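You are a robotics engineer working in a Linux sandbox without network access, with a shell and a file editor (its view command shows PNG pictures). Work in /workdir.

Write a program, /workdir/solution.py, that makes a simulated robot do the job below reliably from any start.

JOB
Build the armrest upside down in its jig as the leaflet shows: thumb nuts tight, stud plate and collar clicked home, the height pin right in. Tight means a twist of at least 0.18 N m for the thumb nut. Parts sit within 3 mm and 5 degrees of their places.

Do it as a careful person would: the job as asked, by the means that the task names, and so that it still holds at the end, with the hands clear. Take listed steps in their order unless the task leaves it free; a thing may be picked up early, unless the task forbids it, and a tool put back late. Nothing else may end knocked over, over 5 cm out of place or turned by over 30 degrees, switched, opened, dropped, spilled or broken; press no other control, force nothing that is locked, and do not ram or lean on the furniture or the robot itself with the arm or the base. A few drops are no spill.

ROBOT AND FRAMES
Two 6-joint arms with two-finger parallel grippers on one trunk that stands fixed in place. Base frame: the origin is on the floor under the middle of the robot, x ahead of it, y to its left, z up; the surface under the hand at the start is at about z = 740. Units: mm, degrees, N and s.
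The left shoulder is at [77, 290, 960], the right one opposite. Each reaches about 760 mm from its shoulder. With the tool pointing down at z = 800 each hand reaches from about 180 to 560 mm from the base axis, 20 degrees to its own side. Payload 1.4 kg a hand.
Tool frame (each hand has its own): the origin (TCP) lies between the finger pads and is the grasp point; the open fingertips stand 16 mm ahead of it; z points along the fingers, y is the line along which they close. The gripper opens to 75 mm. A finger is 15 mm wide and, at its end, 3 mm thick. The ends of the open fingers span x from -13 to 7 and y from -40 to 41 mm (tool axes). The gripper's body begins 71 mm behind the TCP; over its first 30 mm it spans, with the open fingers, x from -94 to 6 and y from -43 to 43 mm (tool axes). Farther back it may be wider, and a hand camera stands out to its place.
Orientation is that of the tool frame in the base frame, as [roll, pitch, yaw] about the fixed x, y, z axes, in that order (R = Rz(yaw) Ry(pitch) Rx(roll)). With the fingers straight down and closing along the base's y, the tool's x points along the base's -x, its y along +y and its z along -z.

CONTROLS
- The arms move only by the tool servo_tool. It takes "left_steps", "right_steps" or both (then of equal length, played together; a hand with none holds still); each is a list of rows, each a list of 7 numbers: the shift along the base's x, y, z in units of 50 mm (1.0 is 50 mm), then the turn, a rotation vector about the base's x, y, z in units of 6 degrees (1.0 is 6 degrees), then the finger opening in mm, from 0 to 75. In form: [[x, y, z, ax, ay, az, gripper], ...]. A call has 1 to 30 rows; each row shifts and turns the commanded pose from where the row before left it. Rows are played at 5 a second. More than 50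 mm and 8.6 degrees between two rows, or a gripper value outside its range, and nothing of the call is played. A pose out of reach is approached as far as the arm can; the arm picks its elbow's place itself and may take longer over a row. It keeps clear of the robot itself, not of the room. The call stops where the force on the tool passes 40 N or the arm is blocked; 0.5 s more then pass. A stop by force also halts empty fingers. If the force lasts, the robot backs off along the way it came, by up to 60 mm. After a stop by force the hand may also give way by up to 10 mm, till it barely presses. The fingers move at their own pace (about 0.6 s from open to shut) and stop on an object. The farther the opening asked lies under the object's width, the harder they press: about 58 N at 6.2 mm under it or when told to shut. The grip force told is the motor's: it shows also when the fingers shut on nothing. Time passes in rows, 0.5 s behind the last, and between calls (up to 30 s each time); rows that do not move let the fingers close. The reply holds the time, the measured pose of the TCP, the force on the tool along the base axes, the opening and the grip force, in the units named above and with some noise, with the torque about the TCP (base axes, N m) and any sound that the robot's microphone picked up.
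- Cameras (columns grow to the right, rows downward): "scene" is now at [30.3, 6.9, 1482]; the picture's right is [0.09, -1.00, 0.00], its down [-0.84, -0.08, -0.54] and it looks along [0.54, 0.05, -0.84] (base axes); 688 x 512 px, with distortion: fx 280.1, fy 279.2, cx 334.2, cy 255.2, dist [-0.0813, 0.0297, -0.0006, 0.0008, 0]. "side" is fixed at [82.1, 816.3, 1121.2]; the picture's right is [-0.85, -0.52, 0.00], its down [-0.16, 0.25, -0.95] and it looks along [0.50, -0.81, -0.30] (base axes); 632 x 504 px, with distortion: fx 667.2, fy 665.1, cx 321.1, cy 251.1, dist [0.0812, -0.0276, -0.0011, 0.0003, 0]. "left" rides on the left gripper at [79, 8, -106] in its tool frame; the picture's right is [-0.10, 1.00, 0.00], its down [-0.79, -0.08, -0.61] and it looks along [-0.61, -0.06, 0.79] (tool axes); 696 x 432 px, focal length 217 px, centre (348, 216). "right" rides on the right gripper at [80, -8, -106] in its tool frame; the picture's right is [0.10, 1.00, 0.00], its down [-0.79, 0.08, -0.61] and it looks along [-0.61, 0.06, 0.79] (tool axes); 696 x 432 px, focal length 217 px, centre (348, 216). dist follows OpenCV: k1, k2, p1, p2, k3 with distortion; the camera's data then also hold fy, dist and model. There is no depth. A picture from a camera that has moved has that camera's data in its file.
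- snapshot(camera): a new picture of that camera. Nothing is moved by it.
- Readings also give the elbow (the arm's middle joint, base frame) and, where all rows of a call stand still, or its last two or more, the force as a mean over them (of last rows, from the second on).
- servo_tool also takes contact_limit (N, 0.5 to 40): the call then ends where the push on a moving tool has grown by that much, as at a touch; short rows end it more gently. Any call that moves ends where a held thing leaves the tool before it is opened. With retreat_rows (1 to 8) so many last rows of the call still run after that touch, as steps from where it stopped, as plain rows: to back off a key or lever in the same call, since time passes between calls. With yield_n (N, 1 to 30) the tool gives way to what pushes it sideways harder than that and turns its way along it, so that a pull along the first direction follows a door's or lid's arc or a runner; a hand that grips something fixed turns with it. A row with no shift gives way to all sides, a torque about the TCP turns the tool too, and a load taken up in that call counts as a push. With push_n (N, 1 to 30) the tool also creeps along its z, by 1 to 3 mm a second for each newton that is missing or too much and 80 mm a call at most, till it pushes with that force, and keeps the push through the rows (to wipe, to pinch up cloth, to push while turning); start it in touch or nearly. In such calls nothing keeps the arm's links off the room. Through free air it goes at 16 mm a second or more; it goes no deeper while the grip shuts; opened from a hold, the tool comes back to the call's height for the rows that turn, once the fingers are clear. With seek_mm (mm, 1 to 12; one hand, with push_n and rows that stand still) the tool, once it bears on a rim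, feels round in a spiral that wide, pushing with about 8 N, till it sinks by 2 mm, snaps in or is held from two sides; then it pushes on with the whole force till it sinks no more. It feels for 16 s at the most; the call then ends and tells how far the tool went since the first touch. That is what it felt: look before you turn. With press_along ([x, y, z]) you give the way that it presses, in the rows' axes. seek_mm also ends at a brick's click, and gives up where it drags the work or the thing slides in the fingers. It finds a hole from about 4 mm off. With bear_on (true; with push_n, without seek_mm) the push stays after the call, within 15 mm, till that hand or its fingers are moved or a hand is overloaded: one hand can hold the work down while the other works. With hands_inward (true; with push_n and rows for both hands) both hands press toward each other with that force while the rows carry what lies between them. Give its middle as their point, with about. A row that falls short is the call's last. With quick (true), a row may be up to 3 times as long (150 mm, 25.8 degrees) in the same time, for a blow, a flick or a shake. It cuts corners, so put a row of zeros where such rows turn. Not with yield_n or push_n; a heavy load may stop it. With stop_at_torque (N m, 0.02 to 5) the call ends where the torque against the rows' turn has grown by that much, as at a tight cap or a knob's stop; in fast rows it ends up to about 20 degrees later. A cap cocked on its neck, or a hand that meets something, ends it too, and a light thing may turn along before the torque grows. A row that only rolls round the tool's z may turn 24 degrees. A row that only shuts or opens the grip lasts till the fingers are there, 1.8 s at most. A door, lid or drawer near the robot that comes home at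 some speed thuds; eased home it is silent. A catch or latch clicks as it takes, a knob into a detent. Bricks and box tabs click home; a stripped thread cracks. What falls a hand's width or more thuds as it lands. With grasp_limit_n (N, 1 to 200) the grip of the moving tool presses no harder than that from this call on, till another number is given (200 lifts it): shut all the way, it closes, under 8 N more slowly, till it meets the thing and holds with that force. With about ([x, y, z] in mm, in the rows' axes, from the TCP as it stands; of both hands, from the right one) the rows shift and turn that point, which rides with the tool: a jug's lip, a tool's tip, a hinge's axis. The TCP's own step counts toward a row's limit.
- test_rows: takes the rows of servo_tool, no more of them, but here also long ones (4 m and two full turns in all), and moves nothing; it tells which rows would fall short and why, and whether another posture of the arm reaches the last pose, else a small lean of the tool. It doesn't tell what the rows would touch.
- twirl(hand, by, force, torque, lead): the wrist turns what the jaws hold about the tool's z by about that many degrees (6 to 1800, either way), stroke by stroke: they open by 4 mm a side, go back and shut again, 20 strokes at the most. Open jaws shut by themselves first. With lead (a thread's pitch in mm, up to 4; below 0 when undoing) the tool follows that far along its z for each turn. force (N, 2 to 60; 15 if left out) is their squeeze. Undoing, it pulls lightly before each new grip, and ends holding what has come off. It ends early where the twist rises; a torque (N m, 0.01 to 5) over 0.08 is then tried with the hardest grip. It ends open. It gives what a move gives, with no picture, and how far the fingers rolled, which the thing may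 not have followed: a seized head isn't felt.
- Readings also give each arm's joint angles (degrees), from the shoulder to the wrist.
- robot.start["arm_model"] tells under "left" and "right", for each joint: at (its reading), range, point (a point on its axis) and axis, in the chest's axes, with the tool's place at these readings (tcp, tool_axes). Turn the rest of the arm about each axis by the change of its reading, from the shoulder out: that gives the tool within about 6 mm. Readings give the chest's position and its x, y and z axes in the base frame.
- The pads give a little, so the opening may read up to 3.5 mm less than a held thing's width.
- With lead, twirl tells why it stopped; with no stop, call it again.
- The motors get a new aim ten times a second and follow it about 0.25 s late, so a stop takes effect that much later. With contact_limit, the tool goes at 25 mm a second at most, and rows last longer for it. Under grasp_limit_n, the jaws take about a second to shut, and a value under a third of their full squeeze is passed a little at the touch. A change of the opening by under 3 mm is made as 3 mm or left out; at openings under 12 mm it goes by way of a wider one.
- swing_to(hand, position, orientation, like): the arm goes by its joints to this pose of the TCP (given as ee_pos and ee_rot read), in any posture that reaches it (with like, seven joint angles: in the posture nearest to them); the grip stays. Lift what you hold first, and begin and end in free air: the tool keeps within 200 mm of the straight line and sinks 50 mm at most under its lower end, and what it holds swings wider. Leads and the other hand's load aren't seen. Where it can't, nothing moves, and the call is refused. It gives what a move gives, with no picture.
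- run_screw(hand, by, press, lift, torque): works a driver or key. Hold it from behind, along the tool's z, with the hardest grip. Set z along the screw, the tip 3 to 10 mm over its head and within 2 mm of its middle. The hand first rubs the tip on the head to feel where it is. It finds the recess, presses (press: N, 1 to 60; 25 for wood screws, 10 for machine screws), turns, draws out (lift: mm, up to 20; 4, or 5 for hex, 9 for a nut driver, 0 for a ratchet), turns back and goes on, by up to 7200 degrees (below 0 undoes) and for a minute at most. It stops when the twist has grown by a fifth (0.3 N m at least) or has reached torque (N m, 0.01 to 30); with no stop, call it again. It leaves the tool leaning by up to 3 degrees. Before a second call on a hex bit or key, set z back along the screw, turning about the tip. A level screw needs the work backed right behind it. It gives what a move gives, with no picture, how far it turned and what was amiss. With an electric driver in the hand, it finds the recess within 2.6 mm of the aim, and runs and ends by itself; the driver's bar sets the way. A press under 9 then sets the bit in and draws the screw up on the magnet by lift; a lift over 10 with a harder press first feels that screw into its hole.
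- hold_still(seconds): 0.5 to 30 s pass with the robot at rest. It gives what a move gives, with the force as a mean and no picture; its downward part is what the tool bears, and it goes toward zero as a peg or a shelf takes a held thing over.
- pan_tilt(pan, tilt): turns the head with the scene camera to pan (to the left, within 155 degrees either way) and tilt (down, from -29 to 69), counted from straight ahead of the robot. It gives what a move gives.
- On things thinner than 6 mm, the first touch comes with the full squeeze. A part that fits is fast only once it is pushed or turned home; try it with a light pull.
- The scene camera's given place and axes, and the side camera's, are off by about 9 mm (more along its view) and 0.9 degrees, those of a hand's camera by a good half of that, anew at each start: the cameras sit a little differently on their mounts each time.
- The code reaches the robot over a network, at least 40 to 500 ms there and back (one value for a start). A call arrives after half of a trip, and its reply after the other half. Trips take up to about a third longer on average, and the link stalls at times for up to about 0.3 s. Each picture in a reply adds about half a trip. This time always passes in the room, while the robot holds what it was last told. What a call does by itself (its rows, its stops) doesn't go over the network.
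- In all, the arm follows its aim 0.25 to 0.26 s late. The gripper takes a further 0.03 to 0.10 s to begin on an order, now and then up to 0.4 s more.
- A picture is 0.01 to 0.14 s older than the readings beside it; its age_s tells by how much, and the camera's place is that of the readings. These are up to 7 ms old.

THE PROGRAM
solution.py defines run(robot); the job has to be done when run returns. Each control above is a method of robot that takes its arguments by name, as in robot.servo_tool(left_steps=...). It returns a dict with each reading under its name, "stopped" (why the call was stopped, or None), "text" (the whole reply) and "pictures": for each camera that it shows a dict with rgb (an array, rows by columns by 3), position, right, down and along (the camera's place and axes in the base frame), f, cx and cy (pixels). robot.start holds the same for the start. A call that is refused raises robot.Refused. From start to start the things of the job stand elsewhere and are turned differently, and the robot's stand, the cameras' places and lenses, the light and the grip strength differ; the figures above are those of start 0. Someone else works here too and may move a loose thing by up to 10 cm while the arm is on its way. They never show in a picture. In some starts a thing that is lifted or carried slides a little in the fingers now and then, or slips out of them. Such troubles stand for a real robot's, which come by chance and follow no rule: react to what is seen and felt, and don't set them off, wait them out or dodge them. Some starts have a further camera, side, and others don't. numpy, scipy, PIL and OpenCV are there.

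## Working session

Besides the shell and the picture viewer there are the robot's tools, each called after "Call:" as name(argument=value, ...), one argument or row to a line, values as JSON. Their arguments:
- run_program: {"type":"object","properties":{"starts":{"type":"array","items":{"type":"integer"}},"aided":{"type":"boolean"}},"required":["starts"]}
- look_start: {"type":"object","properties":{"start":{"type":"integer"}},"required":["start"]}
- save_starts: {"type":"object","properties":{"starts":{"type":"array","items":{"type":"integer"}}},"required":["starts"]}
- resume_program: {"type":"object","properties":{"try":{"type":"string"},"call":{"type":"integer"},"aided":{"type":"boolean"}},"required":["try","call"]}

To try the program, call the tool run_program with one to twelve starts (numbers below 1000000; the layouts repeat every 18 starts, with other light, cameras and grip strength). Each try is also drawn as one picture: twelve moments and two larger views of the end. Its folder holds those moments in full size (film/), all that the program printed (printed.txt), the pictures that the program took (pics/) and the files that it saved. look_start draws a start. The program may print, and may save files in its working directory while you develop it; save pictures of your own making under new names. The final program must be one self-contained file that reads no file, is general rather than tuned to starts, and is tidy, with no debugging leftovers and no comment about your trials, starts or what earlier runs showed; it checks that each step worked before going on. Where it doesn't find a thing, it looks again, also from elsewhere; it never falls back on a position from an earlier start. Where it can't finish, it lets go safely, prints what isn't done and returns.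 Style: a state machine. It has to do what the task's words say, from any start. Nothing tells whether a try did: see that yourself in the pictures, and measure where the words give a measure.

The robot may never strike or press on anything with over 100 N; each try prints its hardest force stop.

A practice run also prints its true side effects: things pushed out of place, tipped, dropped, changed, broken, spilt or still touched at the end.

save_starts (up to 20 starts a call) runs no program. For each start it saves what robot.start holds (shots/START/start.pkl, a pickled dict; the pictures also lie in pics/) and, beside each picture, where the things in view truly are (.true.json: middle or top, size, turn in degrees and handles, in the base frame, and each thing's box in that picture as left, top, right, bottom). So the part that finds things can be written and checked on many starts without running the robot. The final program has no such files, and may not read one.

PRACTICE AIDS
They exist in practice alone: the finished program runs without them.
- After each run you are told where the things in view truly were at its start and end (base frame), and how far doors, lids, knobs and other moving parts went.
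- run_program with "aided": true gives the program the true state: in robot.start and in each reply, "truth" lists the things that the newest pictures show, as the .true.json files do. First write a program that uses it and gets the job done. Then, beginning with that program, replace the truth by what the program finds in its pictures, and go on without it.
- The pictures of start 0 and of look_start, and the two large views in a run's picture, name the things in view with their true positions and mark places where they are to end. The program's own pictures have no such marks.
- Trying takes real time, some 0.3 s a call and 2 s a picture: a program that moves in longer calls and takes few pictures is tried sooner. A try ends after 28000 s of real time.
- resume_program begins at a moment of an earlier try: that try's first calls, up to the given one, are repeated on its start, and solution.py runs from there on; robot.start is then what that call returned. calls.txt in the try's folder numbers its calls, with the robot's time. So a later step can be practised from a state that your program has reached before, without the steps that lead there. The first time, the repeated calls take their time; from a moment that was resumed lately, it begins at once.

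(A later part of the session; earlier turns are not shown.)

```bash
cd /workdir && ls && wc -l src/*.py
```

```text
dev
old
pics
runs
shots
solution.py
src
start0
tmp
    12 src/00_head.py
   259 src/10_geometry.py
    93 src/15_kinematics.py
   258 src/20_models.py
   291 src/30_vision.py
   132 src/40_world.py
   493 src/50_arm.py
    61 src/60_survey.py
   260 src/62_detect.py
    98 src/68_seats.py
   311 src/70_plan.py
   594 src/75_skills.py
   375 src/80_job.py
  3237 total
```

```bash
cd /workdir && cat src/00_head.py src/10_geometry.py src/15_kinematics.py
```

```text
import copy
import os
from collections import namedtuple

os.environ.setdefault("OPENBLAS_NUM_THREADS", "1")

import cv2
import numpy as np
from scipy.spatial import ConvexHull
from scipy.spatial.transform import Rotation

cv2.setNumThreads(1)
# ---------------------------------------------------------------- rigid motions

X, Y, Z = np.eye(3)


def rot(axis, degrees):
    """Rotation matrix (or a stack of them) about a unit axis."""
    angle = np.radians(np.asarray(degrees, float))[..., None, None]
    cross = np.cross(np.eye(3), axis)
    return np.eye(3) + np.sin(angle) * cross + (1 - np.cos(angle)) * (cross @ cross)


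def frame(turn=np.eye(3), place=(0, 0, 0)):
    """Homogeneous pose (or a stack of them)."""
    turn, place = np.asarray(turn, float), np.asarray(place, float)
    pose = np.zeros(np.broadcast_shapes(turn.shape[:-2], place.shape[:-1]) + (4, 4))
    pose[..., :3, :3], pose[..., :3, 3], pose[..., 3, 3] = turn, place, 1
    return pose


def shift(x=0.0, y=0.0, z=0.0):
    return frame(place=(x, y, z))


def along(way, distance, pose):
    """A pose moved by a distance (or by each of several) in a direction."""
    return frame(place=np.multiply.outer(distance, way)) @ pose


def inv(pose):
    turn = np.swapaxes(pose[..., :3, :3], -1, -2)
    return frame(turn, -(turn @ pose[..., :3, 3:])[..., 0])


def carry(pose, points):
    """Points (n, 3) taken through a pose or a stack of poses."""
    return np.asarray(points, float) @ np.swapaxes(pose[..., :3, :3], -1, -2) + pose[..., None, :3, 3]


def unit(vector):
    vector = np.asarray(vector, float)
    return vector / np.maximum(np.linalg.norm(vector, axis=-1, keepdims=True), 1e-12)


def from_twist(twist):
    """Pose of a small motion [x, y, z in mm, rotation vector in degrees]."""
    twist = np.asarray(twist, float)
    return frame(Rotation.from_rotvec(twist[..., 3:], degrees=True).as_matrix(), twist[..., :3])


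def to_twist(pose):
    turn = Rotation.from_matrix(pose[..., :3, :3]).as_rotvec(degrees=True)
    return np.concatenate([pose[..., :3, 3], turn], -1)


def apart(a, b):
    """Distance and angle between two poses."""
    twist = to_twist(inv(a) @ b)
    return np.linalg.norm(twist[..., :3], axis=-1), np.linalg.norm(twist[..., 3:], axis=-1)


def angle_between(a, b):
    return np.degrees(np.arccos(np.clip(np.sum(unit(a) * unit(b), -1), -1, 1)))


def turn_onto(a, b):
    """The shortest rotation that takes direction a to direction b."""
    axis = np.cross(a, b)
    if np.linalg.norm(axis) < 1e-9:
        axis = np.cross(a, X if abs(a[0]) < 0.9 else Y)
    return rot(unit(axis), angle_between(a, b))


def flattened(pose):
    """Only the level shift and the turn about the vertical."""
    return frame(turn_onto(pose[:3, 2], Z) @ pose[:3, :3], pose[:3, 3] * [1, 1, 0])


def turned_about(point, turn):
    return frame(turn, point - turn @ point)


# ---------------------------------------------------------------- shapes

class Solid:
    """A convex piece: the hull of some points."""

    def __init__(self, points, material=None):
        self.points = np.asarray(points, float)
        self.material = material
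        planes = ConvexHull(self.points).equations
        self.planes = planes[np.unique(planes.round(4) + 0.0, axis=0, return_index=True)[1]]
        self.centre = (self.points.min(0) + self.points.max(0)) / 2
        self.half = self.points.max(0) - self.centre
        self.radius = np.linalg.norm(self.points - self.centre, axis=1).max()

    def moved(self, pose):
        return Solid(carry(pose, self.points), self.material)

    def height(self, points):
        """How far points lie outside (a lower bound; below 0 inside)."""
        return (points @ self.planes[:, :3].T + self.planes[:, 3]).max(-1)

    def edges(self):
        """Corner numbers and the two face normals of each edge."""
        on = np.abs(self.points @ self.planes[:, :3].T + self.planes[:, 3]) < 1e-3
        shared = np.triu(on.T.astype(int) @ on, 1)
        for a, b in zip(*np.nonzero(shared >= 2)):
            corners = np.flatnonzero(on[:, a] & on[:, b])
            yield corners[0], corners[-1], self.planes[a, :3], self.planes[b, :3]


def box(xs, ys, zs, material=None):
    return Solid([(x, y, z) for x in xs for y in ys for z in zs], material)


def loft(*layers, material=None):
    """Hull of outlines at several heights: (outline, z), ..."""
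    return Solid(np.vstack([np.c_[outline, np.full(len(outline), z)] for outline, z in layers]), material)


def prism(outline, low, high, material=None):
    return loft((outline, low), (outline, high), material=material)


def circle(radius, x=0.0, y=0.0, sides=24):
    angles = np.arange(sides) * 2 * np.pi / sides
    return np.c_[x + radius * np.cos(angles), y + radius * np.sin(angles)]


def rounded(length, width, radius, steps=5):
    """Outline of a rectangle with round corners."""
    arc = np.radians(np.linspace(0, 90, steps + 1))
    quarter = np.c_[length / 2 - radius + radius * np.cos(arc), width / 2 - radius + radius * np.sin(arc)]
    return np.vstack([quarter * sign for sign in ((1, 1), (-1, 1), (-1, -1), (1, -1))])


def soft_block(length, width, height, radius, material=None):
    """A block with all its edges rounded."""
    arc = np.radians(np.linspace(0, 90, 5))
    layers = [(rounded(length - 2 * inset, width - 2 * inset, radius + 0.4 - inset, 4), z)
              for inset, rise in radius * (1 - np.c_[np.sin(arc), np.cos(arc)]) for z in (rise, height - rise)]
    return loft(*layers, material=material)


def sleeve(outer, inner, low, high, material=None):
    """Four walls round a rectangular opening; outer and inner are (length, width)."""
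    (a, b), (c, d) = np.divide(outer, 2), np.divide(inner, 2)
    return ([box((-a, a), (s * d, s * b), (low, high), material) for s in (1, -1)]
            + [box((s * c, s * a), (-d, d), (low, high), material) for s in (1, -1)])


def round_sleeve(outline, inner, low, high, material=None):
    """The same inside a rounded outline."""
    (a, b), side = np.divide(inner, 2), outline[:, 1].max()
    end = np.vstack([outline[outline[:, 0] > 0], [(a, side), (a, -side)]])
    return ([box((-a, a), (s * b, s * side), (low, high), material) for s in (1, -1)]
            + [prism(s * end, low, high, material) for s in (1, -1)])


def thinned(points, cell):
    """Numbers of the points that remain when one is kept in each cell of a grid."""
    return np.sort(np.unique(np.floor(points / cell + 0.37).astype(int), axis=0, return_index=True)[1])


def rim(centre, normal, radius):
    """The mouth of a bore, or a screw head: a circle drawn on a face."""
    return carry(frame(turn_onto(Z, np.asarray(normal, float)), centre),
                 np.c_[circle(radius, sides=12), np.zeros(12)]), np.asarray(normal, float)


CREASE, CORNER, CURVED, DRAWN = range(4)


class Shape:
    """A union of convex solids, with sample points along the edges that a camera can see."""

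    def __init__(self, solids, rims=(), step=2.0):
        self.solids = solids
        self.corners = np.vstack([s.points for s in solids] + [loop for loop, _ in rims])
        self.centre = (self.corners.min(0) + self.corners.max(0)) / 2
        self.half = self.corners.max(0) - self.centre
        self.radius = np.linalg.norm(self.corners - self.centre, axis=1).max()
        self.centres = np.array([s.centre for s in solids])
        self.radii = np.array([s.radius for s in solids])
        most = max(len(s.planes) for s in solids)
        self.planes = np.array([np.resize(s.planes, (most, 4)) for s in solids], np.float32)
        rows, first = [], 0
        for solid in solids:
            rows += [(first + i, first + j, a, b, CURVED if a @ b > 0.9 else CREASE) for i, j, a, b in solid.edges()]
            first += len(solid.points)
        for loop, normal in rims:
            rows += [(first + i, first + (i + 1) % len(loop), normal, normal, DRAWN) for i in range(len(loop))]
            first += len(loop)
        self._sample_edges(*map(np.array, zip(*rows)), step)
        self.cloud = self.points[thinned(self.points, 1.5 * step)]

    def _sample_edges(self, start, end, side_a, side_b, kind, step):
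        along = self.corners[end] - self.corners[start]
        length = np.linalg.norm(along, axis=1)
        count = np.maximum(1, np.round(length / step)).astype(int)
        edge = np.repeat(np.arange(len(count)), count)
        share = (np.arange(len(edge)) - np.repeat(np.cumsum(count) - count, count) + 0.5) / count[edge]
        points = self.corners[start][edge] + share[:, None] * along[edge]
        a, b, kind = side_a[edge], side_b[edge], kind[edge]
        cosine = np.sum(a * b, 1, keepdims=True)
        over_a = self.height(points + 0.03 * a - 0.15 * unit(b - cosine * a)) < 0
        over_b = self.height(points + 0.03 * b - 0.15 * unit(a - cosine * b)) < 0
        beyond = self.height(points + 0.1 * unit(a + b)) < 0
        hollow = (over_a ^ over_b) & beyond & (kind == CREASE)
        keep = hollow | ~(over_a | over_b | beyond)
        a, b = np.where((hollow & over_a)[:, None], -a, a), np.where((hollow & over_b)[:, None], -b, b)
        self.kind = np.where(hollow, CORNER, kind)[keep]
        self.points, self.side_a, self.side_b = points[keep], a[keep], b[keep]
        self.tangent, self.length = unit(along)[edge][keep], (length / count)[edge][keep]
        self.ends, self.share = np.c_[start, end][edge][keep], share[keep]

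    def height(self, points, limit=20.0):
        """How far points lie outside the shape, up to a limit (a lower bound; below 0 inside)."""
        flat = points.reshape(-1, 3)
        height = np.full(len(flat), float(limit))
        near = np.flatnonzero(np.all(np.abs(flat - self.centre) < self.half + limit, 1))
        flat = flat[near].T.copy()
        for solid in self.solids if len(near) else ():
            outside = np.maximum(np.abs(flat - solid.centre[:, None]) - solid.half[:, None], 0)
            outside = np.sqrt(np.sum(outside ** 2, 0))
            close = np.flatnonzero(outside < limit)
            if len(close):
                above = (solid.planes[:, :3] @ flat[:, close] + solid.planes[:, 3:]).max(0)
                above = np.where(outside[close] > 0, np.maximum(above, outside[close]), above)
                height[near[close]] = np.minimum(height[near[close]], above)
        return height.reshape(points.shape[:-1])

    def facing(self, eye):
        """Numbers of the edge samples that an eye would see if nothing were in the way."""
        sight = unit(eye - self.points)
        a, b = np.sum(sight * self.side_a, 1), np.sum(sight * self.side_b, 1)
        shown = np.choose(self.kind, [(a > 0) | (b > 0), (a > 0) & (b > 0), a * b < 0, a > 0.25])
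        return np.flatnonzero(shown)

    def hides(self, points, eye, grow=-0.2):
        """Which points the shape hides from the eye; all in the shape's own frame."""
        hidden = np.zeros(len(points), bool)
        ray = eye - points
        span = np.linalg.norm(ray, axis=1)
        way = ray / span[:, None]
        to_centre = self.centres - eye
        reach = np.clip(-way @ to_centre.T, 0, span[:, None])
        miss = np.sum(to_centre ** 2, 1) + reach * (reach + 2 * way @ to_centre.T)
        point, solid = np.nonzero(miss < (self.radii + max(grow, 0)) ** 2)
        if len(point):
            planes = self.planes[solid]
            height = np.einsum("npk,nk->np", planes[..., :3], points[point].astype(np.float32)) + planes[..., 3] - grow
            slope = np.einsum("npk,nk->np", planes[..., :3], ray[point].astype(np.float32))
            cut = -height / np.where(np.abs(slope) < 1e-6, 1e-6, slope)
            enter = np.where(slope <= -1e-6, cut, 0).max(1)
            leave = np.where(slope > -1e-6, cut, 1).min(1)
            hidden[point[np.maximum(enter, 0) < np.minimum(leave, 1)]] = True
        return hidden
# ---------------------------------------------------------------- the arms

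SIDES = {"left": 1, "right": -1}
SHOULDER, UPPER_ARM, FOREARM, FOREARM_BEND, WRIST = 20.0, 264.0, 252.2, 13.76, 74.0
STRETCH = UPPER_ARM + FOREARM - 5.0  # nearer to a straight elbow the arm does not follow steadily
WRIST_TO_TCP = np.array([44.0, 0.0, 166.3])
JOINT_RANGE = np.array([[-148, 148], [-88, 118], [2, 175], [-88, 88], [-88, 88], [-118, 118]], float)
SOFTNESS = np.array([0.85, 1, 1.8, 40, 10, 10])  # how much each joint yields to a torque, relative to the shoulder
DOWN = np.diag([-1.0, 1.0, -1.0])


def arm_base(side):
    return np.array([60.0, 300.0 * SIDES[side], 960.0])


def joints_of(side, reply):
    """The six moving joints: swing, shoulder, elbow, wrist pitch, wrist yaw and roll."""
    read, sign = reply[side + "_joint angles"], -SIDES[side]
    return np.array([sign * read[0], read[1], read[3], read[4], sign * (read[5] - 90), sign * read[6]])


def pose_of(side, reply):
    return frame(Rotation.from_euler("xyz", reply[side + "_ee_rot"], degrees=True).as_matrix(), reply[side + "_ee_pos"])


def joint_places(side, joints):
    """Shoulder, elbow, wrist pitch joint and wrist centre, for one set of joints or a stack."""
    slope = np.radians(np.cumsum(joints[..., 1:4], -1) - [0, FOREARM_BEND, 0])
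    links = np.array([UPPER_ARM, FOREARM, WRIST])
    out = SHOULDER + np.cumsum(np.insert(links * np.sin(slope), 0, 0, -1), -1)
    up = np.cumsum(np.insert(links * np.cos(slope), 0, 0, -1), -1)
    swing = np.radians(joints[..., :1])
    return arm_base(side) + np.stack([out * np.cos(swing), out * np.sin(swing), up], -1)


def tool_pose(side, joints):
    joints = np.asarray(joints, float)
    turn = (rot(Z, joints[..., 0]) @ rot(Y, joints[..., 1:4].sum(-1))
            @ rot(X, joints[..., 4]) @ rot(Z, joints[..., 5]))
    return frame(turn, joint_places(side, joints)[..., 3, :] + turn @ WRIST_TO_TCP)


def solve_joints(side, pose):
    """Joints for tool poses, and how far they keep from their limits (degrees; below 0 out of reach)."""
    turn = pose[..., :3, :3]
    wrist = pose[..., :3, 3] - turn @ WRIST_TO_TCP - arm_base(side)
    swing = np.degrees(np.arctan2(wrist[..., 1], wrist[..., 0]))
    local = rot(Z, -swing) @ turn
    pitch = np.arctan2(local[..., 0, 2], local[..., 2, 2]) % (2 * np.pi)
    out = np.hypot(wrist[..., 0], wrist[..., 1]) - SHOULDER - WRIST * np.sin(pitch)
    up = wrist[..., 2] - WRIST * np.cos(pitch)
    bend = np.arccos(np.clip((out ** 2 + up ** 2 - UPPER_ARM ** 2 - FOREARM ** 2) / (2 * UPPER_ARM * FOREARM), -1, 1))
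    shoulder = np.degrees(np.arctan2(out, up) - np.arctan2(FOREARM * np.sin(bend), UPPER_ARM + FOREARM * np.cos(bend)))
    elbow = np.degrees(bend) + FOREARM_BEND
    joints = np.stack([swing, shoulder, elbow, np.degrees(pitch) - shoulder - elbow,
                       -np.degrees(np.arcsin(np.clip(local[..., 1, 2], -1, 1))),
                       np.degrees(np.arctan2(local[..., 1, 0], local[..., 1, 1]))], -1)
    room = np.minimum(joints - JOINT_RANGE[:, 0], JOINT_RANGE[:, 1] - joints).min(-1)
    return joints, np.minimum(room, STRETCH - np.hypot(out, up))


def twist_of_turns(pose, points, axes):
    """The tool's twist, in its own axes, for one degree about each of some axes (6 by n)."""
    back = np.swapaxes(pose[..., :3, :3], -1, -2)
    moved = np.radians(np.cross(axes, pose[..., None, :3, 3] - points))
    return np.concatenate([back @ np.swapaxes(moved, -1, -2), back @ np.swapaxes(axes, -1, -2)], -2)


def joint_slopes(side, joints):
    """The tool's twist for one degree of each joint."""
    pose, places = tool_pose(side, joints), joint_places(side, joints)
    swing = rot(Z, joints[..., 0])
    yaw = swing @ rot(Y, joints[..., 1:4].sum(-1))
    axes = np.stack([swing[..., 2]] + 3 * [swing[..., 1]] + [yaw[..., 0], pose[..., :3, 2]], -2)
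    points = np.insert(places[..., [0, 1, 2, 3, 3], :], 0, arm_base(side), -2)
    return twist_of_turns(pose, points, axes)


def thrust(side, joints, way):
    """The direction in which the fingertips truly push when the motors' aim moves along a way (base axes)."""
    slopes = joint_slopes(side, joints)
    tips = tool_pose(side, joints)[..., :3, :3] @ (slopes[..., :3, :] + np.radians(np.cross(np.eye(3), -TIP * Z)) @ slopes[..., 3:, :])
    return unit(np.linalg.inv(tips * SOFTNESS @ np.swapaxes(tips, -1, -2)) @ way)


def link_balls(side, joints):
    """Centres and radii of balls that cover the arm from the shoulder to the wrist."""
    shoulder, elbow, pitch, centre = np.moveaxis(joint_places(side, joints), -2, 0)
    back = -(rot(Z, joints[..., 0]) @ rot(Y, joints[..., 1:4].sum(-1)))[..., 0]
    centres = ([shoulder + share * (elbow - shoulder) for share in (0, 0.25, 0.5, 0.75, 1)]
               + [elbow + share * (pitch - elbow) for share in (0.2, 0.4, 0.6, 0.8, 1)]
               + [(pitch + centre) / 2 + 20 * back, centre, centre + 50 * back])
    return np.stack(centres, -2), np.array([55, 45, 45, 45, 50, 70, 60, 50, 45, 45, 51, 46, 47.0])
```

```bash
cd /workdir && cat src/20_models.py src/40_world.py
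```

```text
# ---------------------------------------------------------------- the bench
# The bench frame has its origin on the table under the middle of the jig's nest, x to the back, z up.

TABLE_HEIGHT = 740.0
BOARD, JIG = 8.0, 11.8
BOARDS = [((-59.7, 43.2), (-134.8, 134.8), JIG), ((-120, 150), (165, 385), BOARD), ((-120, 150), (-405, -165), BOARD)]
STUD = 66.0


def nest_block(inner, half):
    outline = ((inner, JIG), (inner, 22.6), (inner + 2.7, 28), (inner + 12, 28), (inner + 12, JIG))
    return np.array([(u, v, z) for v in (-half, half) for u, z in outline])


def bench_shape():
    solids = [box(xs, ys, (0, top), "wood") for xs, ys, top in BOARDS]
    screws = [rim((x, y, top + 0.2), Z, 4.1) for xs, ys, top in BOARDS
              for x in np.add(xs, (8.8, -8.8)) for y in np.add(ys, (8.8, -8.8))]
    for sign in (1, -1):
        solids += [Solid(nest_block(29.8, 12) * [sign, 1, 1] + [0, y, 0], "wood") for y in (72, -72)]
        solids.append(Solid(nest_block(110.7, 14)[:, [1, 0, 2]] * [1, sign, 1], "wood"))
    solids += [wall.moved(shift(40.2, -350)) for wall in sleeve((40, 70), (13.1, 39.2), BOARD, 42, "wood")]
    solids += [prism(circle(2.7, -95, y, 16), BOARD, 12.8, "metal") for y in (-375, -315, -255, -195)]
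    return Shape(solids, screws)


def rests_shape():
    """The bars under the glide strip and the forks under the pin."""
    solids = [box((79, 123), (y - 3, y + 3), (BOARD, 16), "wood") for y in (230, 320)]
    solids += [box((x - 2, x + 2), (-283, -267), (BOARD, 26), "wood") for x in (84, 104)]
    solids += [box((x - 2, x + 2), (y - 1.8, y + 1.8), (26, 32), "wood") for x in (84, 104) for y in (-281.2, -268.8)]
    return Shape(solids + [box((64, 74), (-279, -271), (BOARD, 18), "wood")])


BENCH, RESTS = bench_shape(), rests_shape()
LEAFLET = Shape([Solid([(x, y, z) for y in (-210, 210) for x, z in ((0, 0), (153, 265), (193, 0))], "paper")], step=6)
ROOM = Shape([box((-2000, 2000), (-2000, 2000), (-200, 0)),
              box((-2000, 2000), (-2000, -535), (0, 2000)),
              box((410, 2000), (-2000, 2000), (0, 2000)),
              box((-140, 410), (445, 2000), (0, 110)),
              box((150, 410), (445, 2000), (0, 280))], step=2000)
STAND = Shape([box((-75, 180), (-410, 410), (850, 905)), prism(circle(70), 895, 1560)]
              + [prism(circle(55, 60, y), 895, 960) for y in (300, -300)], step=8)

# ---------------------------------------------------------------- the gripper

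TIP = 16.0
# z, straight edge, back edge, inner face, outer face and outer face at the back edge of the finger on +y
FINGER_PROFILE = [(13.6, 6.2, -5.5, -0.3, 2.2, 2.9), (8.6, 5.9, -10.4, -0.2, 3.8, 3.6), (-4.4, 5.9, -22.0, 0.1, 5.4, 5.4),
                  (-22.4, 6.0, -37.9, 1.2, 11.3, 10.4), (-38.4, 6.0, -52.7, 2.3, 18.4, 18.4),
                  (-46.4, 6.1, -65.4, 2.8, 21.5, 20.8), (-52.4, 6.0, -92.1, 3.9, 24.4, 11.0),
                  (-60.4, 8.0, -91.7, 4.0, 23.0, 16.8)]


def finger_shape(sign, profile):
    cuts = [[(front, sign * inner, z), (front, sign * outer, z), (back, sign * outer_back, z), (back, sign * inner, z)]
            for z, front, back, inner, outer, outer_back in profile]
    return Shape([Solid(a + b) for a, b in zip(cuts, cuts[1:])])


FINGERS = {sign: finger_shape(sign, FINGER_PROFILE) for sign in (1, -1)}
FINGER_ROOM = finger_shape(1, [(TIP, 7, -6, 0, 3, 3), (8.6, 7, -11, 0, 4, 4), (-4.4, 7, -22.5, 0, 6, 6), FINGER_PROFILE[3],
                               (-46.4, 7, -64, 2.8, 22, 22), (-53, 7, -94, 4, 25, 14), (-69, 10, -94, 4, 25, 20)])
PALM = [box((-96, 12), (-45, 45), (-91, -59)), box((-96, -68), (-18, 18), (-116, -91)),
        prism(circle(31, -44, sides=12), -200, -91)]
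PALM_SHAPE = Shape(PALM, step=8)
BODY_ROOM = {side: Shape(PALM + [Solid([(x, y + sign * dy, z + dz) for x, dy, dz in ((-16, 0, 0), (80, 8, 10))
                                        for y in (-7, 7) for z in (-131, -117)]),
                                 box((68, 109), (sign * 8 - 16, sign * 8 + 16), (-134, -93))], step=5)
             for side, sign in SIDES.items()}


def hand_points(side, gap):
    finger = FINGER_ROOM.cloud + [0, gap / 2, 0]
    finger = np.vstack([finger[finger[:, 2] > -10], finger[finger[:, 2] <= -10][::3]])
    return np.vstack([finger, finger * [1, -1, 1], BODY_ROOM[side].cloud[::2], FINGER_ROOM.corners[:4] + [0, gap / 2, 0],
                      (FINGER_ROOM.corners[:4] + [0, gap / 2, 0]) * [1, -1, 1], BODY_ROOM[side].corners])


def hand_corners(side, gap):
    finger = FINGER_ROOM.corners + [0, gap / 2, 0]
    return np.vstack([finger, finger * [1, -1, 1], BODY_ROOM[side].corners])


def hand_height(side, gap, points, limit):
    """How far points (tool frame) lie from the gripper."""
    folded = np.stack([points[..., 0], np.abs(points[..., 1]) - gap / 2, points[..., 2]], -1)
    return np.minimum(FINGER_ROOM.height(folded, limit), BODY_ROOM[side].height(points, limit))


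# ---------------------------------------------------------------- the parts
# Each part's frame has z up as it sits in the armrest, with the origin at its foot.

def pad_shape():
    outline = rounded(220.8, 58.4, 17.8)
    return Shape([prism(outline, 0, 20, "black")] + round_sleeve(outline, (180.5, 40), 20, 25.1, "black"))


def plate_shape():
    studs = [loft((circle(3, x, 0, 16), 15.5), (circle(3, x, 0, 16), 46.5), (circle(2, x, 0, 16), 48), material="metal")
             for x in (STUD, -STUD)]
    return Shape([soft_block(178.6, 38, 15.8, 1.9, "blue")] + studs)


def strip_shape():
    holes = [rim((x, 0, z), Z * sign, 3.7) for x in (STUD, -STUD) for z, sign in ((0, -1), (8, 1))]
    return Shape([prism(rounded(170, 36, 5.2), 0, 8, "white")], holes)


def column_shape():
    solids = [prism(rounded(170.2, 36, 8), 0, 5.8, "black")] + sleeve((55.7, 29.3), (48.4, 22.3), 5.8, 96, "black")
    solids += sleeve((57.6, 31.6), (55.7, 29.3), 86.5, 87.7, "black")
    solids += [Solid([(sign * x, y, z) for y in (-2.1, 2.1) for x, z in ((27.8, 5.8), (44, 5.8), (27.8, 30))], "black")
               for sign in (1, -1)]
    holes = [rim((x, 0, 5.8), Z, 3.4) for x in (STUD, -STUD)] + [rim((0, sign * 14.65, 42), Y * sign, 4.3) for sign in (1, -1)]
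    return Shape(solids, holes)


def spacer_shape():
    ring = loft((circle(10.4), 0), (circle(11), 0.6), (circle(11), 7.4), (circle(10.4), 8), material="metal")
    return Shape([ring], [rim((0, 0, z), Z * sign, 3.4) for z, sign in ((0, -1), (8, 1))])


def nut_shape():
    return Shape([prism(circle(6.9), 0, 11.9, "yellow"), prism(circle(13.1), 11.9, 24, "yellow")], [rim((0, 0, 0), -Z, 3.3)])


def liner_shape():
    solids = []
    for length, side, heights in ((23.1, 10.5, (0, 30.6)), (28, 15, (30.6, 40))):
        solids += [box((19.4, length), (-side, side), heights, "white")]
        solids += [box((0, 19.4), (sign * 6.55, sign * side), heights, "white") for sign in (1, -1)]
    return Shape(solids)


def collar_shape():
    outline = rounded(64, 38, 2.6, 2)
    return Shape(round_sleeve(outline, (41.5, 15.4), 18.3, 22, "grey") + round_sleeve(outline, (56.8, 30.8), 0, 18.3, "grey"))


def bracket_shape():
    def oblong(a, b):
        return np.array([(x, y) for x in (-a, a) for y in (-b, b)])
    solids = [loft((oblong(17.6, 4.5), 0), (oblong(19, 5.9), 4.4), (oblong(19, 5.9), 126.9), material="metal"),
              prism(rounded(38, 91, 3.7, 3) + [0, 39.6], 126.9, 135, "metal")]
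    holes = [rim((0, sign * 5.9, z), Y * sign, 4.6) for sign in (1, -1) for z in (18, 36)]
    holes += [rim((0, y, z), Z * sign, 3.3) for y in (40, 68) for z, sign in ((135, 1), (126.9, -1))]
    return Shape(solids, holes)


def pin_shape():
    shaft = loft((circle(2.6, sides=16), 0), (circle(4, sides=16), 2), (circle(4, sides=16), 34), material="metal")
    return Shape([prism(circle(11.8), 34, 48, "red"), shaft])


def grid(xs, ys, zs):
    return np.array([(x, y, z) for x in np.ravel(xs) for y in np.ravel(ys) for z in np.ravel(zs)], float)


def lowest(shape, turns):
    """How far below its origin the shape reaches when turned."""
    return (turns[..., 2, :] @ shape.corners.T).min(-1)


def ground_under(place):
    """The height of the board or the table at a place."""
    return sum(top for xs, ys, top in BOARDS if xs[0] < place[0] < xs[1] and ys[0] < place[1] < ys[1])


class Kind:
    """A sort of part: its shape, where it can be pinched, and how it can lie on a table."""

    def __init__(self, name, shape, turns, weight, balance, pinches, rests, presses):
        self.name, self.shape = name, shape
        self.round = turns > 2
        self.symmetries = frame(rot(Z, np.arange(turns) * 360 / turns))
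        self.weight, self.balance = weight, np.array(balance, float)
        self.pinches = pinches  # closing axis, width and the points that may lie just inside the fingertips
        self.presses = presses  # points on which a fingertip may push it home
        self.rests = [unit(down) for down in rests]
        self.material = max(shape.solids, key=lambda solid: np.prod(solid.half)).material

    def twin(self, pose, like):
        """Of the poses that look the same, the one nearest to another."""
        relative = np.swapaxes(pose[..., :3, :3], -1, -2) @ like[..., :3, :3]
        angle = np.degrees(np.arctan2(relative[..., 1, 0] - relative[..., 0, 1], relative[..., 0, 0] + relative[..., 1, 1]))
        step = 360 / len(self.symmetries)
        return pose @ frame(rot(Z, angle if self.round else step * np.rint(angle / step)))

    def differences(self, poses, pose):
        """How far the part's corners lie from those at another pose."""
        corners = self.shape.centre + self.shape.half * grid(*3 * [(-0.8, 0.8)])
        return np.linalg.norm(carry(self.twin(poses, pose), corners) - carry(pose, corners), axis=-1).max(-1)

    def face_up(self, poses):
        """The same poses, with a part whose two faces are alike taken as right way up."""
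        over = (poses[:, 2, 2] < 0) & (self in (SPACER, STRIP))
        return np.where(over[:, None, None], poses @ turned_about(self.shape.centre, rot(X, 180)), poses)

    def downs(self):
        """All directions in the part's own axes that may point down when it lies."""
        downs = np.vstack([self.symmetries[:, :3, :3] @ down for down in self.rests])
        return downs[thinned(downs, 0.01)]

    def levelled(self, pose):
        """The pose in which the part lies on the board or the table, on its nearest rest."""
        downs = self.downs() @ pose[:3, :3].T
        middle = carry(pose, [self.balance])[0]
        level = turned_about(middle, turn_onto(downs[downs[:, 2].argmin()], -Z)) @ pose
        level[2, 3] = ground_under(middle) - lowest(self.shape, level[:3, :3])
        if self is STRIP and RESTS.height(carry(level, self.shape.cloud)).min() < -1:
            level[2, 3] += BOARD
        return level

    def settled(self, pose, cov):
        """A measured pose with its covariance, made level if it is nearly so."""
        level = self.levelled(pose)
        if self.differences(level, pose) < 1.2 + self.shape.radius / 80:
            return level, upright_spread(level, 1, 0.1, 0.1, 1)
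        return pose, cov

    def tipped(self, pose, down):
        """The pose after falling from an edge onto the rest whose own direction down is given."""
        corners = carry(pose, self.shape.corners)
        pivot = corners[corners[:, 2] < corners[:, 2].min() + 1].mean(0)
        return self.levelled(turned_about(pivot, turn_onto(pose[:3, :3] @ down, -Z)) @ pose)


PAD = Kind("arm pad", pad_shape(), 2, 2.0, (0, 0, 12),
           [(Y, 58, grid(np.arange(-80, 81, 16), 0, (9, 12, 16))), (X, 20, grid((-100, 100), (-6, 0, 6), (25, 26, 27, 28)))],
           [-Z, Z, Y], grid((-10, 0, 10), 0, 20))
PLATE = Kind("stud plate", plate_shape(), 2, 1.2, (0, 0, 9),
             [(Y, 38, grid(np.arange(-45, 46, 15), 0, (8, 11, 13, 14.5, 16))),
              (Z, 16, grid((-30, -15, 0, 15, 30), (-12, -4, 4, 12), 8))], [-Z, Y, (0, 0.89, 0.455)],
             grid((-10, 0, 10), 0, 16))
STRIP = Kind("glide strip", strip_shape(), 2, 0.5, (0, 0, 4),
             [(Y, 36, grid(np.arange(-48, 49, 12), 0, (4, 6, 7.5, 9, 10.5)))], [-Z, Y], grid((-10, 0, 10), 0, 8))
COLUMN = Kind("arm column", column_shape(), 2, 1.3, (0, 0, 32),
              [(Y, 29.3, grid((-12, 0, 12), 0, (45, 60, 75))), (X, 55.4, grid(0, 0, (45, 60, 75)))], [-Z, Y],
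              grid((-52, 52), (-9, 9), 6))
SPACER = Kind("spacer", spacer_shape(), 24, 0.1, (0, 0, 4),
              [(Y, 22, grid(0, 0, (4, 6, 7, 8, 9, 10)))], [-Z, X], grid((-6, 6), (-6, 6), 8))
NUT = Kind("thumb nut", nut_shape(), 24, 0.1, (0, 0, 15),
           [(Y, 26, grid(0, 0, (15, 18, 21)))], [-Z, Z, (0.89, 0, -0.46), X], grid(0, 0, 24))
LINER = Kind("slide liner", liner_shape(), 1, 0.2, (13.5, 0, 25),
             [(Y, 30, grid((9, 14, 19, 23), 0, (33, 35.5, 38))), (Y, 21, grid((9, 15), 0, (8, 16))),
              (X, 28, grid(14, (-8, 0, 8), (33, 35.5, 38)))],
             [-Z, Z, -X, (1, 0, -0.16), (0, 1, -0.147), (0, -1, -0.147)], grid(22.5, 0, 40))
COLLAR = Kind("column collar", collar_shape(), 2, 0.3, (0, 0, 13),
              [(Y, 38, grid((-14, 0, 14), 0, (9, 12, 15))), (X, 64, grid(0, (-6, 0, 6), (9, 12, 15))),
               (Z, 22, grid((-14, 0, 14), (-12, 12), 11))], [-Z, Z, Y, X], grid(0, (-12, 12), 22))
BRACKET = Kind("seat bracket", bracket_shape(), 1, 3.0, (0, 13, 85),
               [(X, 38, np.vstack([grid(0, (-3, 0, 3), (70, 85, 100, 112, 120, 128)), grid(0, (8, 18, 30), (128, 131, 134))])),
                (Y, 11.8, grid((-10, 0, 10), 0, (60, 75, 90))), (Z, 8.1, grid((-10, 0, 10), (30, 42, 54), 130.95))],
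               [X, -X, (0, 0.85, -0.52), -Y, Z], grid(0, 2, 135))
PIN = Kind("height pin", pin_shape(), 24, 0.2, (0, 0, 34),
           [(Y, 23.4, grid(0, 0, (39, 41.5, 44)))], [(0.97, 0, -0.23), X, Z], grid(0, 0, 48))
KINDS = [PAD, PLATE, STRIP, COLUMN, SPACER, SPACER, NUT, NUT, LINER, LINER, COLLAR, BRACKET, PIN]
# ---------------------------------------------------------------- what is known of the bench

class Probe:
    """Something that rides with the tool, ready to be tested against other bodies."""

    def __init__(self, points, height):
        self.points, self.height = points, height
        self.middle = (points.min(0) + points.max(0)) / 2
        self.radius = np.linalg.norm(points - self.middle, axis=1).max()

    @classmethod
    def of_hand(cls, side, gap):
        return cls(hand_points(side, gap), lambda points, limit: hand_height(side, gap, points, limit))

    @classmethod
    def of_shape(cls, shape, pose=np.eye(4)):
        return cls(carry(pose, shape.cloud), lambda points, limit: shape.height(carry(inv(pose), points), limit))

    def clearance(self, poses, bodies, limit=20.0):
        """The least distance to the bodies at each pose, up to a limit."""
        least = np.full(len(poses), float(limit))
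        for body in bodies:
            shape, local = body.shape, inv(body.pose) @ poses
            middles = carry(local, [self.middle])[:, 0]
            near = np.flatnonzero(shape.height(middles, self.radius + limit) < self.radius + limit)
            for first in range(0, len(near), 48):
                some = near[first:first + 48]
                least[some] = np.minimum(least[some], shape.height(carry(local[some], self.points), limit).min(1))
                reach = np.linalg.norm(shape.cloud - middles[some, None], axis=2) < self.radius + limit
                cloud = shape.cloud[reach.any(0)]
                if len(cloud):
                    least[some] = np.minimum(least[some], self.height(carry(inv(local[some]), cloud), limit).min(1))
        return least


class Part:
    """One loose part; it has a body while it is known where it lies."""

    def __init__(self, kind):
        self.kind = kind
        self.body = None
        self.seated = False
        self.lays = 0  # how often it has been laid down in order to be taken anew
        self.traces = []  # poses near which it is to be sought while it has no body

    @property
    def node(self):
        return self.body.chain[-1]

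    @property
    def pose(self):
        return self.body.pose

    @property
    def middle(self):
        return carry(self.pose, [self.kind.shape.centre])[0]

    def put(self, pose, cov):
        self.body = Body(self.kind.shape, [Node(pose, cov)])

    def lose(self, *traces):
        self.traces = ([self.pose] if self.body else []) + list(traces)
        self.body, self.seated = None, False


class World:
    """The bench with all that stands on it, in the bench frame."""

    def __init__(self, base, leaflet):
        self.base = base
        self.bench = Body(BENCH, [])
        self.rests = Body(RESTS, [], trust=0, blur=1)
        self.room = Body(ROOM, [])
        self.stand = Body(STAND, [Node(base)], trust=0, blur=8)
        self.leaflet = Body(LEAFLET, [Node(leaflet)], trust=0, blur=3)
        self.unknown = []
        self.parts = [Part(kind) for kind in KINDS]

    def doubt(self, spots, height):
        """Keeps the arms off a stretch of the bench on which something may lie."""
        low, high = spots.min(0) - 40, spots.max(0) + 40
        self.unknown = [Body(Shape([box((low[0], high[0]), (low[1], high[1]), (0, height))], step=2000), [])]

    def lying(self, but=()):
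        return [part for part in self.parts if part.body and part not in but]

    def in_sight(self):
        return [self.bench, self.rests, self.leaflet, self.stand] + [part.body for part in self.lying()]

    def obstacles(self, but=()):
        return ([self.room, self.bench, self.rests, self.leaflet, self.stand] + self.unknown
                + [part.body for part in self.lying(but)])


def log_colour(rgb):
    return np.log(np.asarray(rgb, np.float32) + 4)


def find_bench(picture):
    """The world with the robot's base and the leaflet in their places, from a scene picture."""
    camera = Node(camera_pose(picture), spread(9, 1))
    view, cell, half = View(picture, [camera]), 8.0, 60
    ground = grid(np.arange(-500, 1500, cell), np.arange(-1200, 1200, cell), TABLE_HEIGHT + BOARD).reshape(250, 300, 3)
    colour = log_colour(view.smooth)
    warmth = cv2.remap(colour[..., 0] - colour[..., 2], view.project(ground).astype(np.float32), None,
                       cv2.INTER_LINEAR, borderMode=cv2.BORDER_REPLICATE)
    warmth = np.clip(warmth, *np.percentile(warmth, (5, 99))).astype(np.float32)
    patch = grid(*2 * [np.arange(-half, half + 1) * cell], BOARD / 2).reshape(2 * half + 1, 2 * half + 1, 3)
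    best = []
    for yaw in np.arange(-90, 91, 3.0):
        height = BENCH.height(patch @ rot(Z, yaw), 60)
        wood, around = height <= 0, (height > 4) & (height < 50)
        template = wood / wood.sum() - around / around.sum()
        score = cv2.matchTemplate(warmth, template.astype(np.float32), cv2.TM_CCORR)
        middles = ground[half:-half, half:-half]
        score -= np.maximum(np.linalg.norm(middles[..., :2], axis=2) - 650, 0) * 1e-3
        i, j = np.unravel_index(score.argmax(), score.shape)
        best.append((score[i, j], yaw, *middles[i, j, :2]))
    _, yaw, x, y = max(best)
    bench = Node(frame(rot(Z, yaw), (x, y, TABLE_HEIGHT)), spread((8, 8, 0.01), (0.01, 0.01, 2)))
    view.bodies = [Body(BENCH, [bench])]
    fit = Fit([view], [camera, bench])
    fit.capture(8)
    fit.settle()
    if support([view], view.bodies[0])[1] < 0.3:
        return None
    places = grid(np.arange(130, 281, 8), np.arange(-180, 181, 6), np.arange(-12, 13, 3))
    poses = bench.pose @ frame(rot(Z, places[:, 2]), places * [1, 1, 0])
    leaflet = Node(poses[Evidence(view).score(LEAFLET, poses, 0).argmax()], spread((8, 8, 0.1), (0.05, 0.05, 2)))
    view.bodies = [Body(LEAFLET, [leaflet])]
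    Fit([view], [leaflet]).settle()
    return World(inv(bench.pose), inv(bench.pose) @ leaflet.pose)
```

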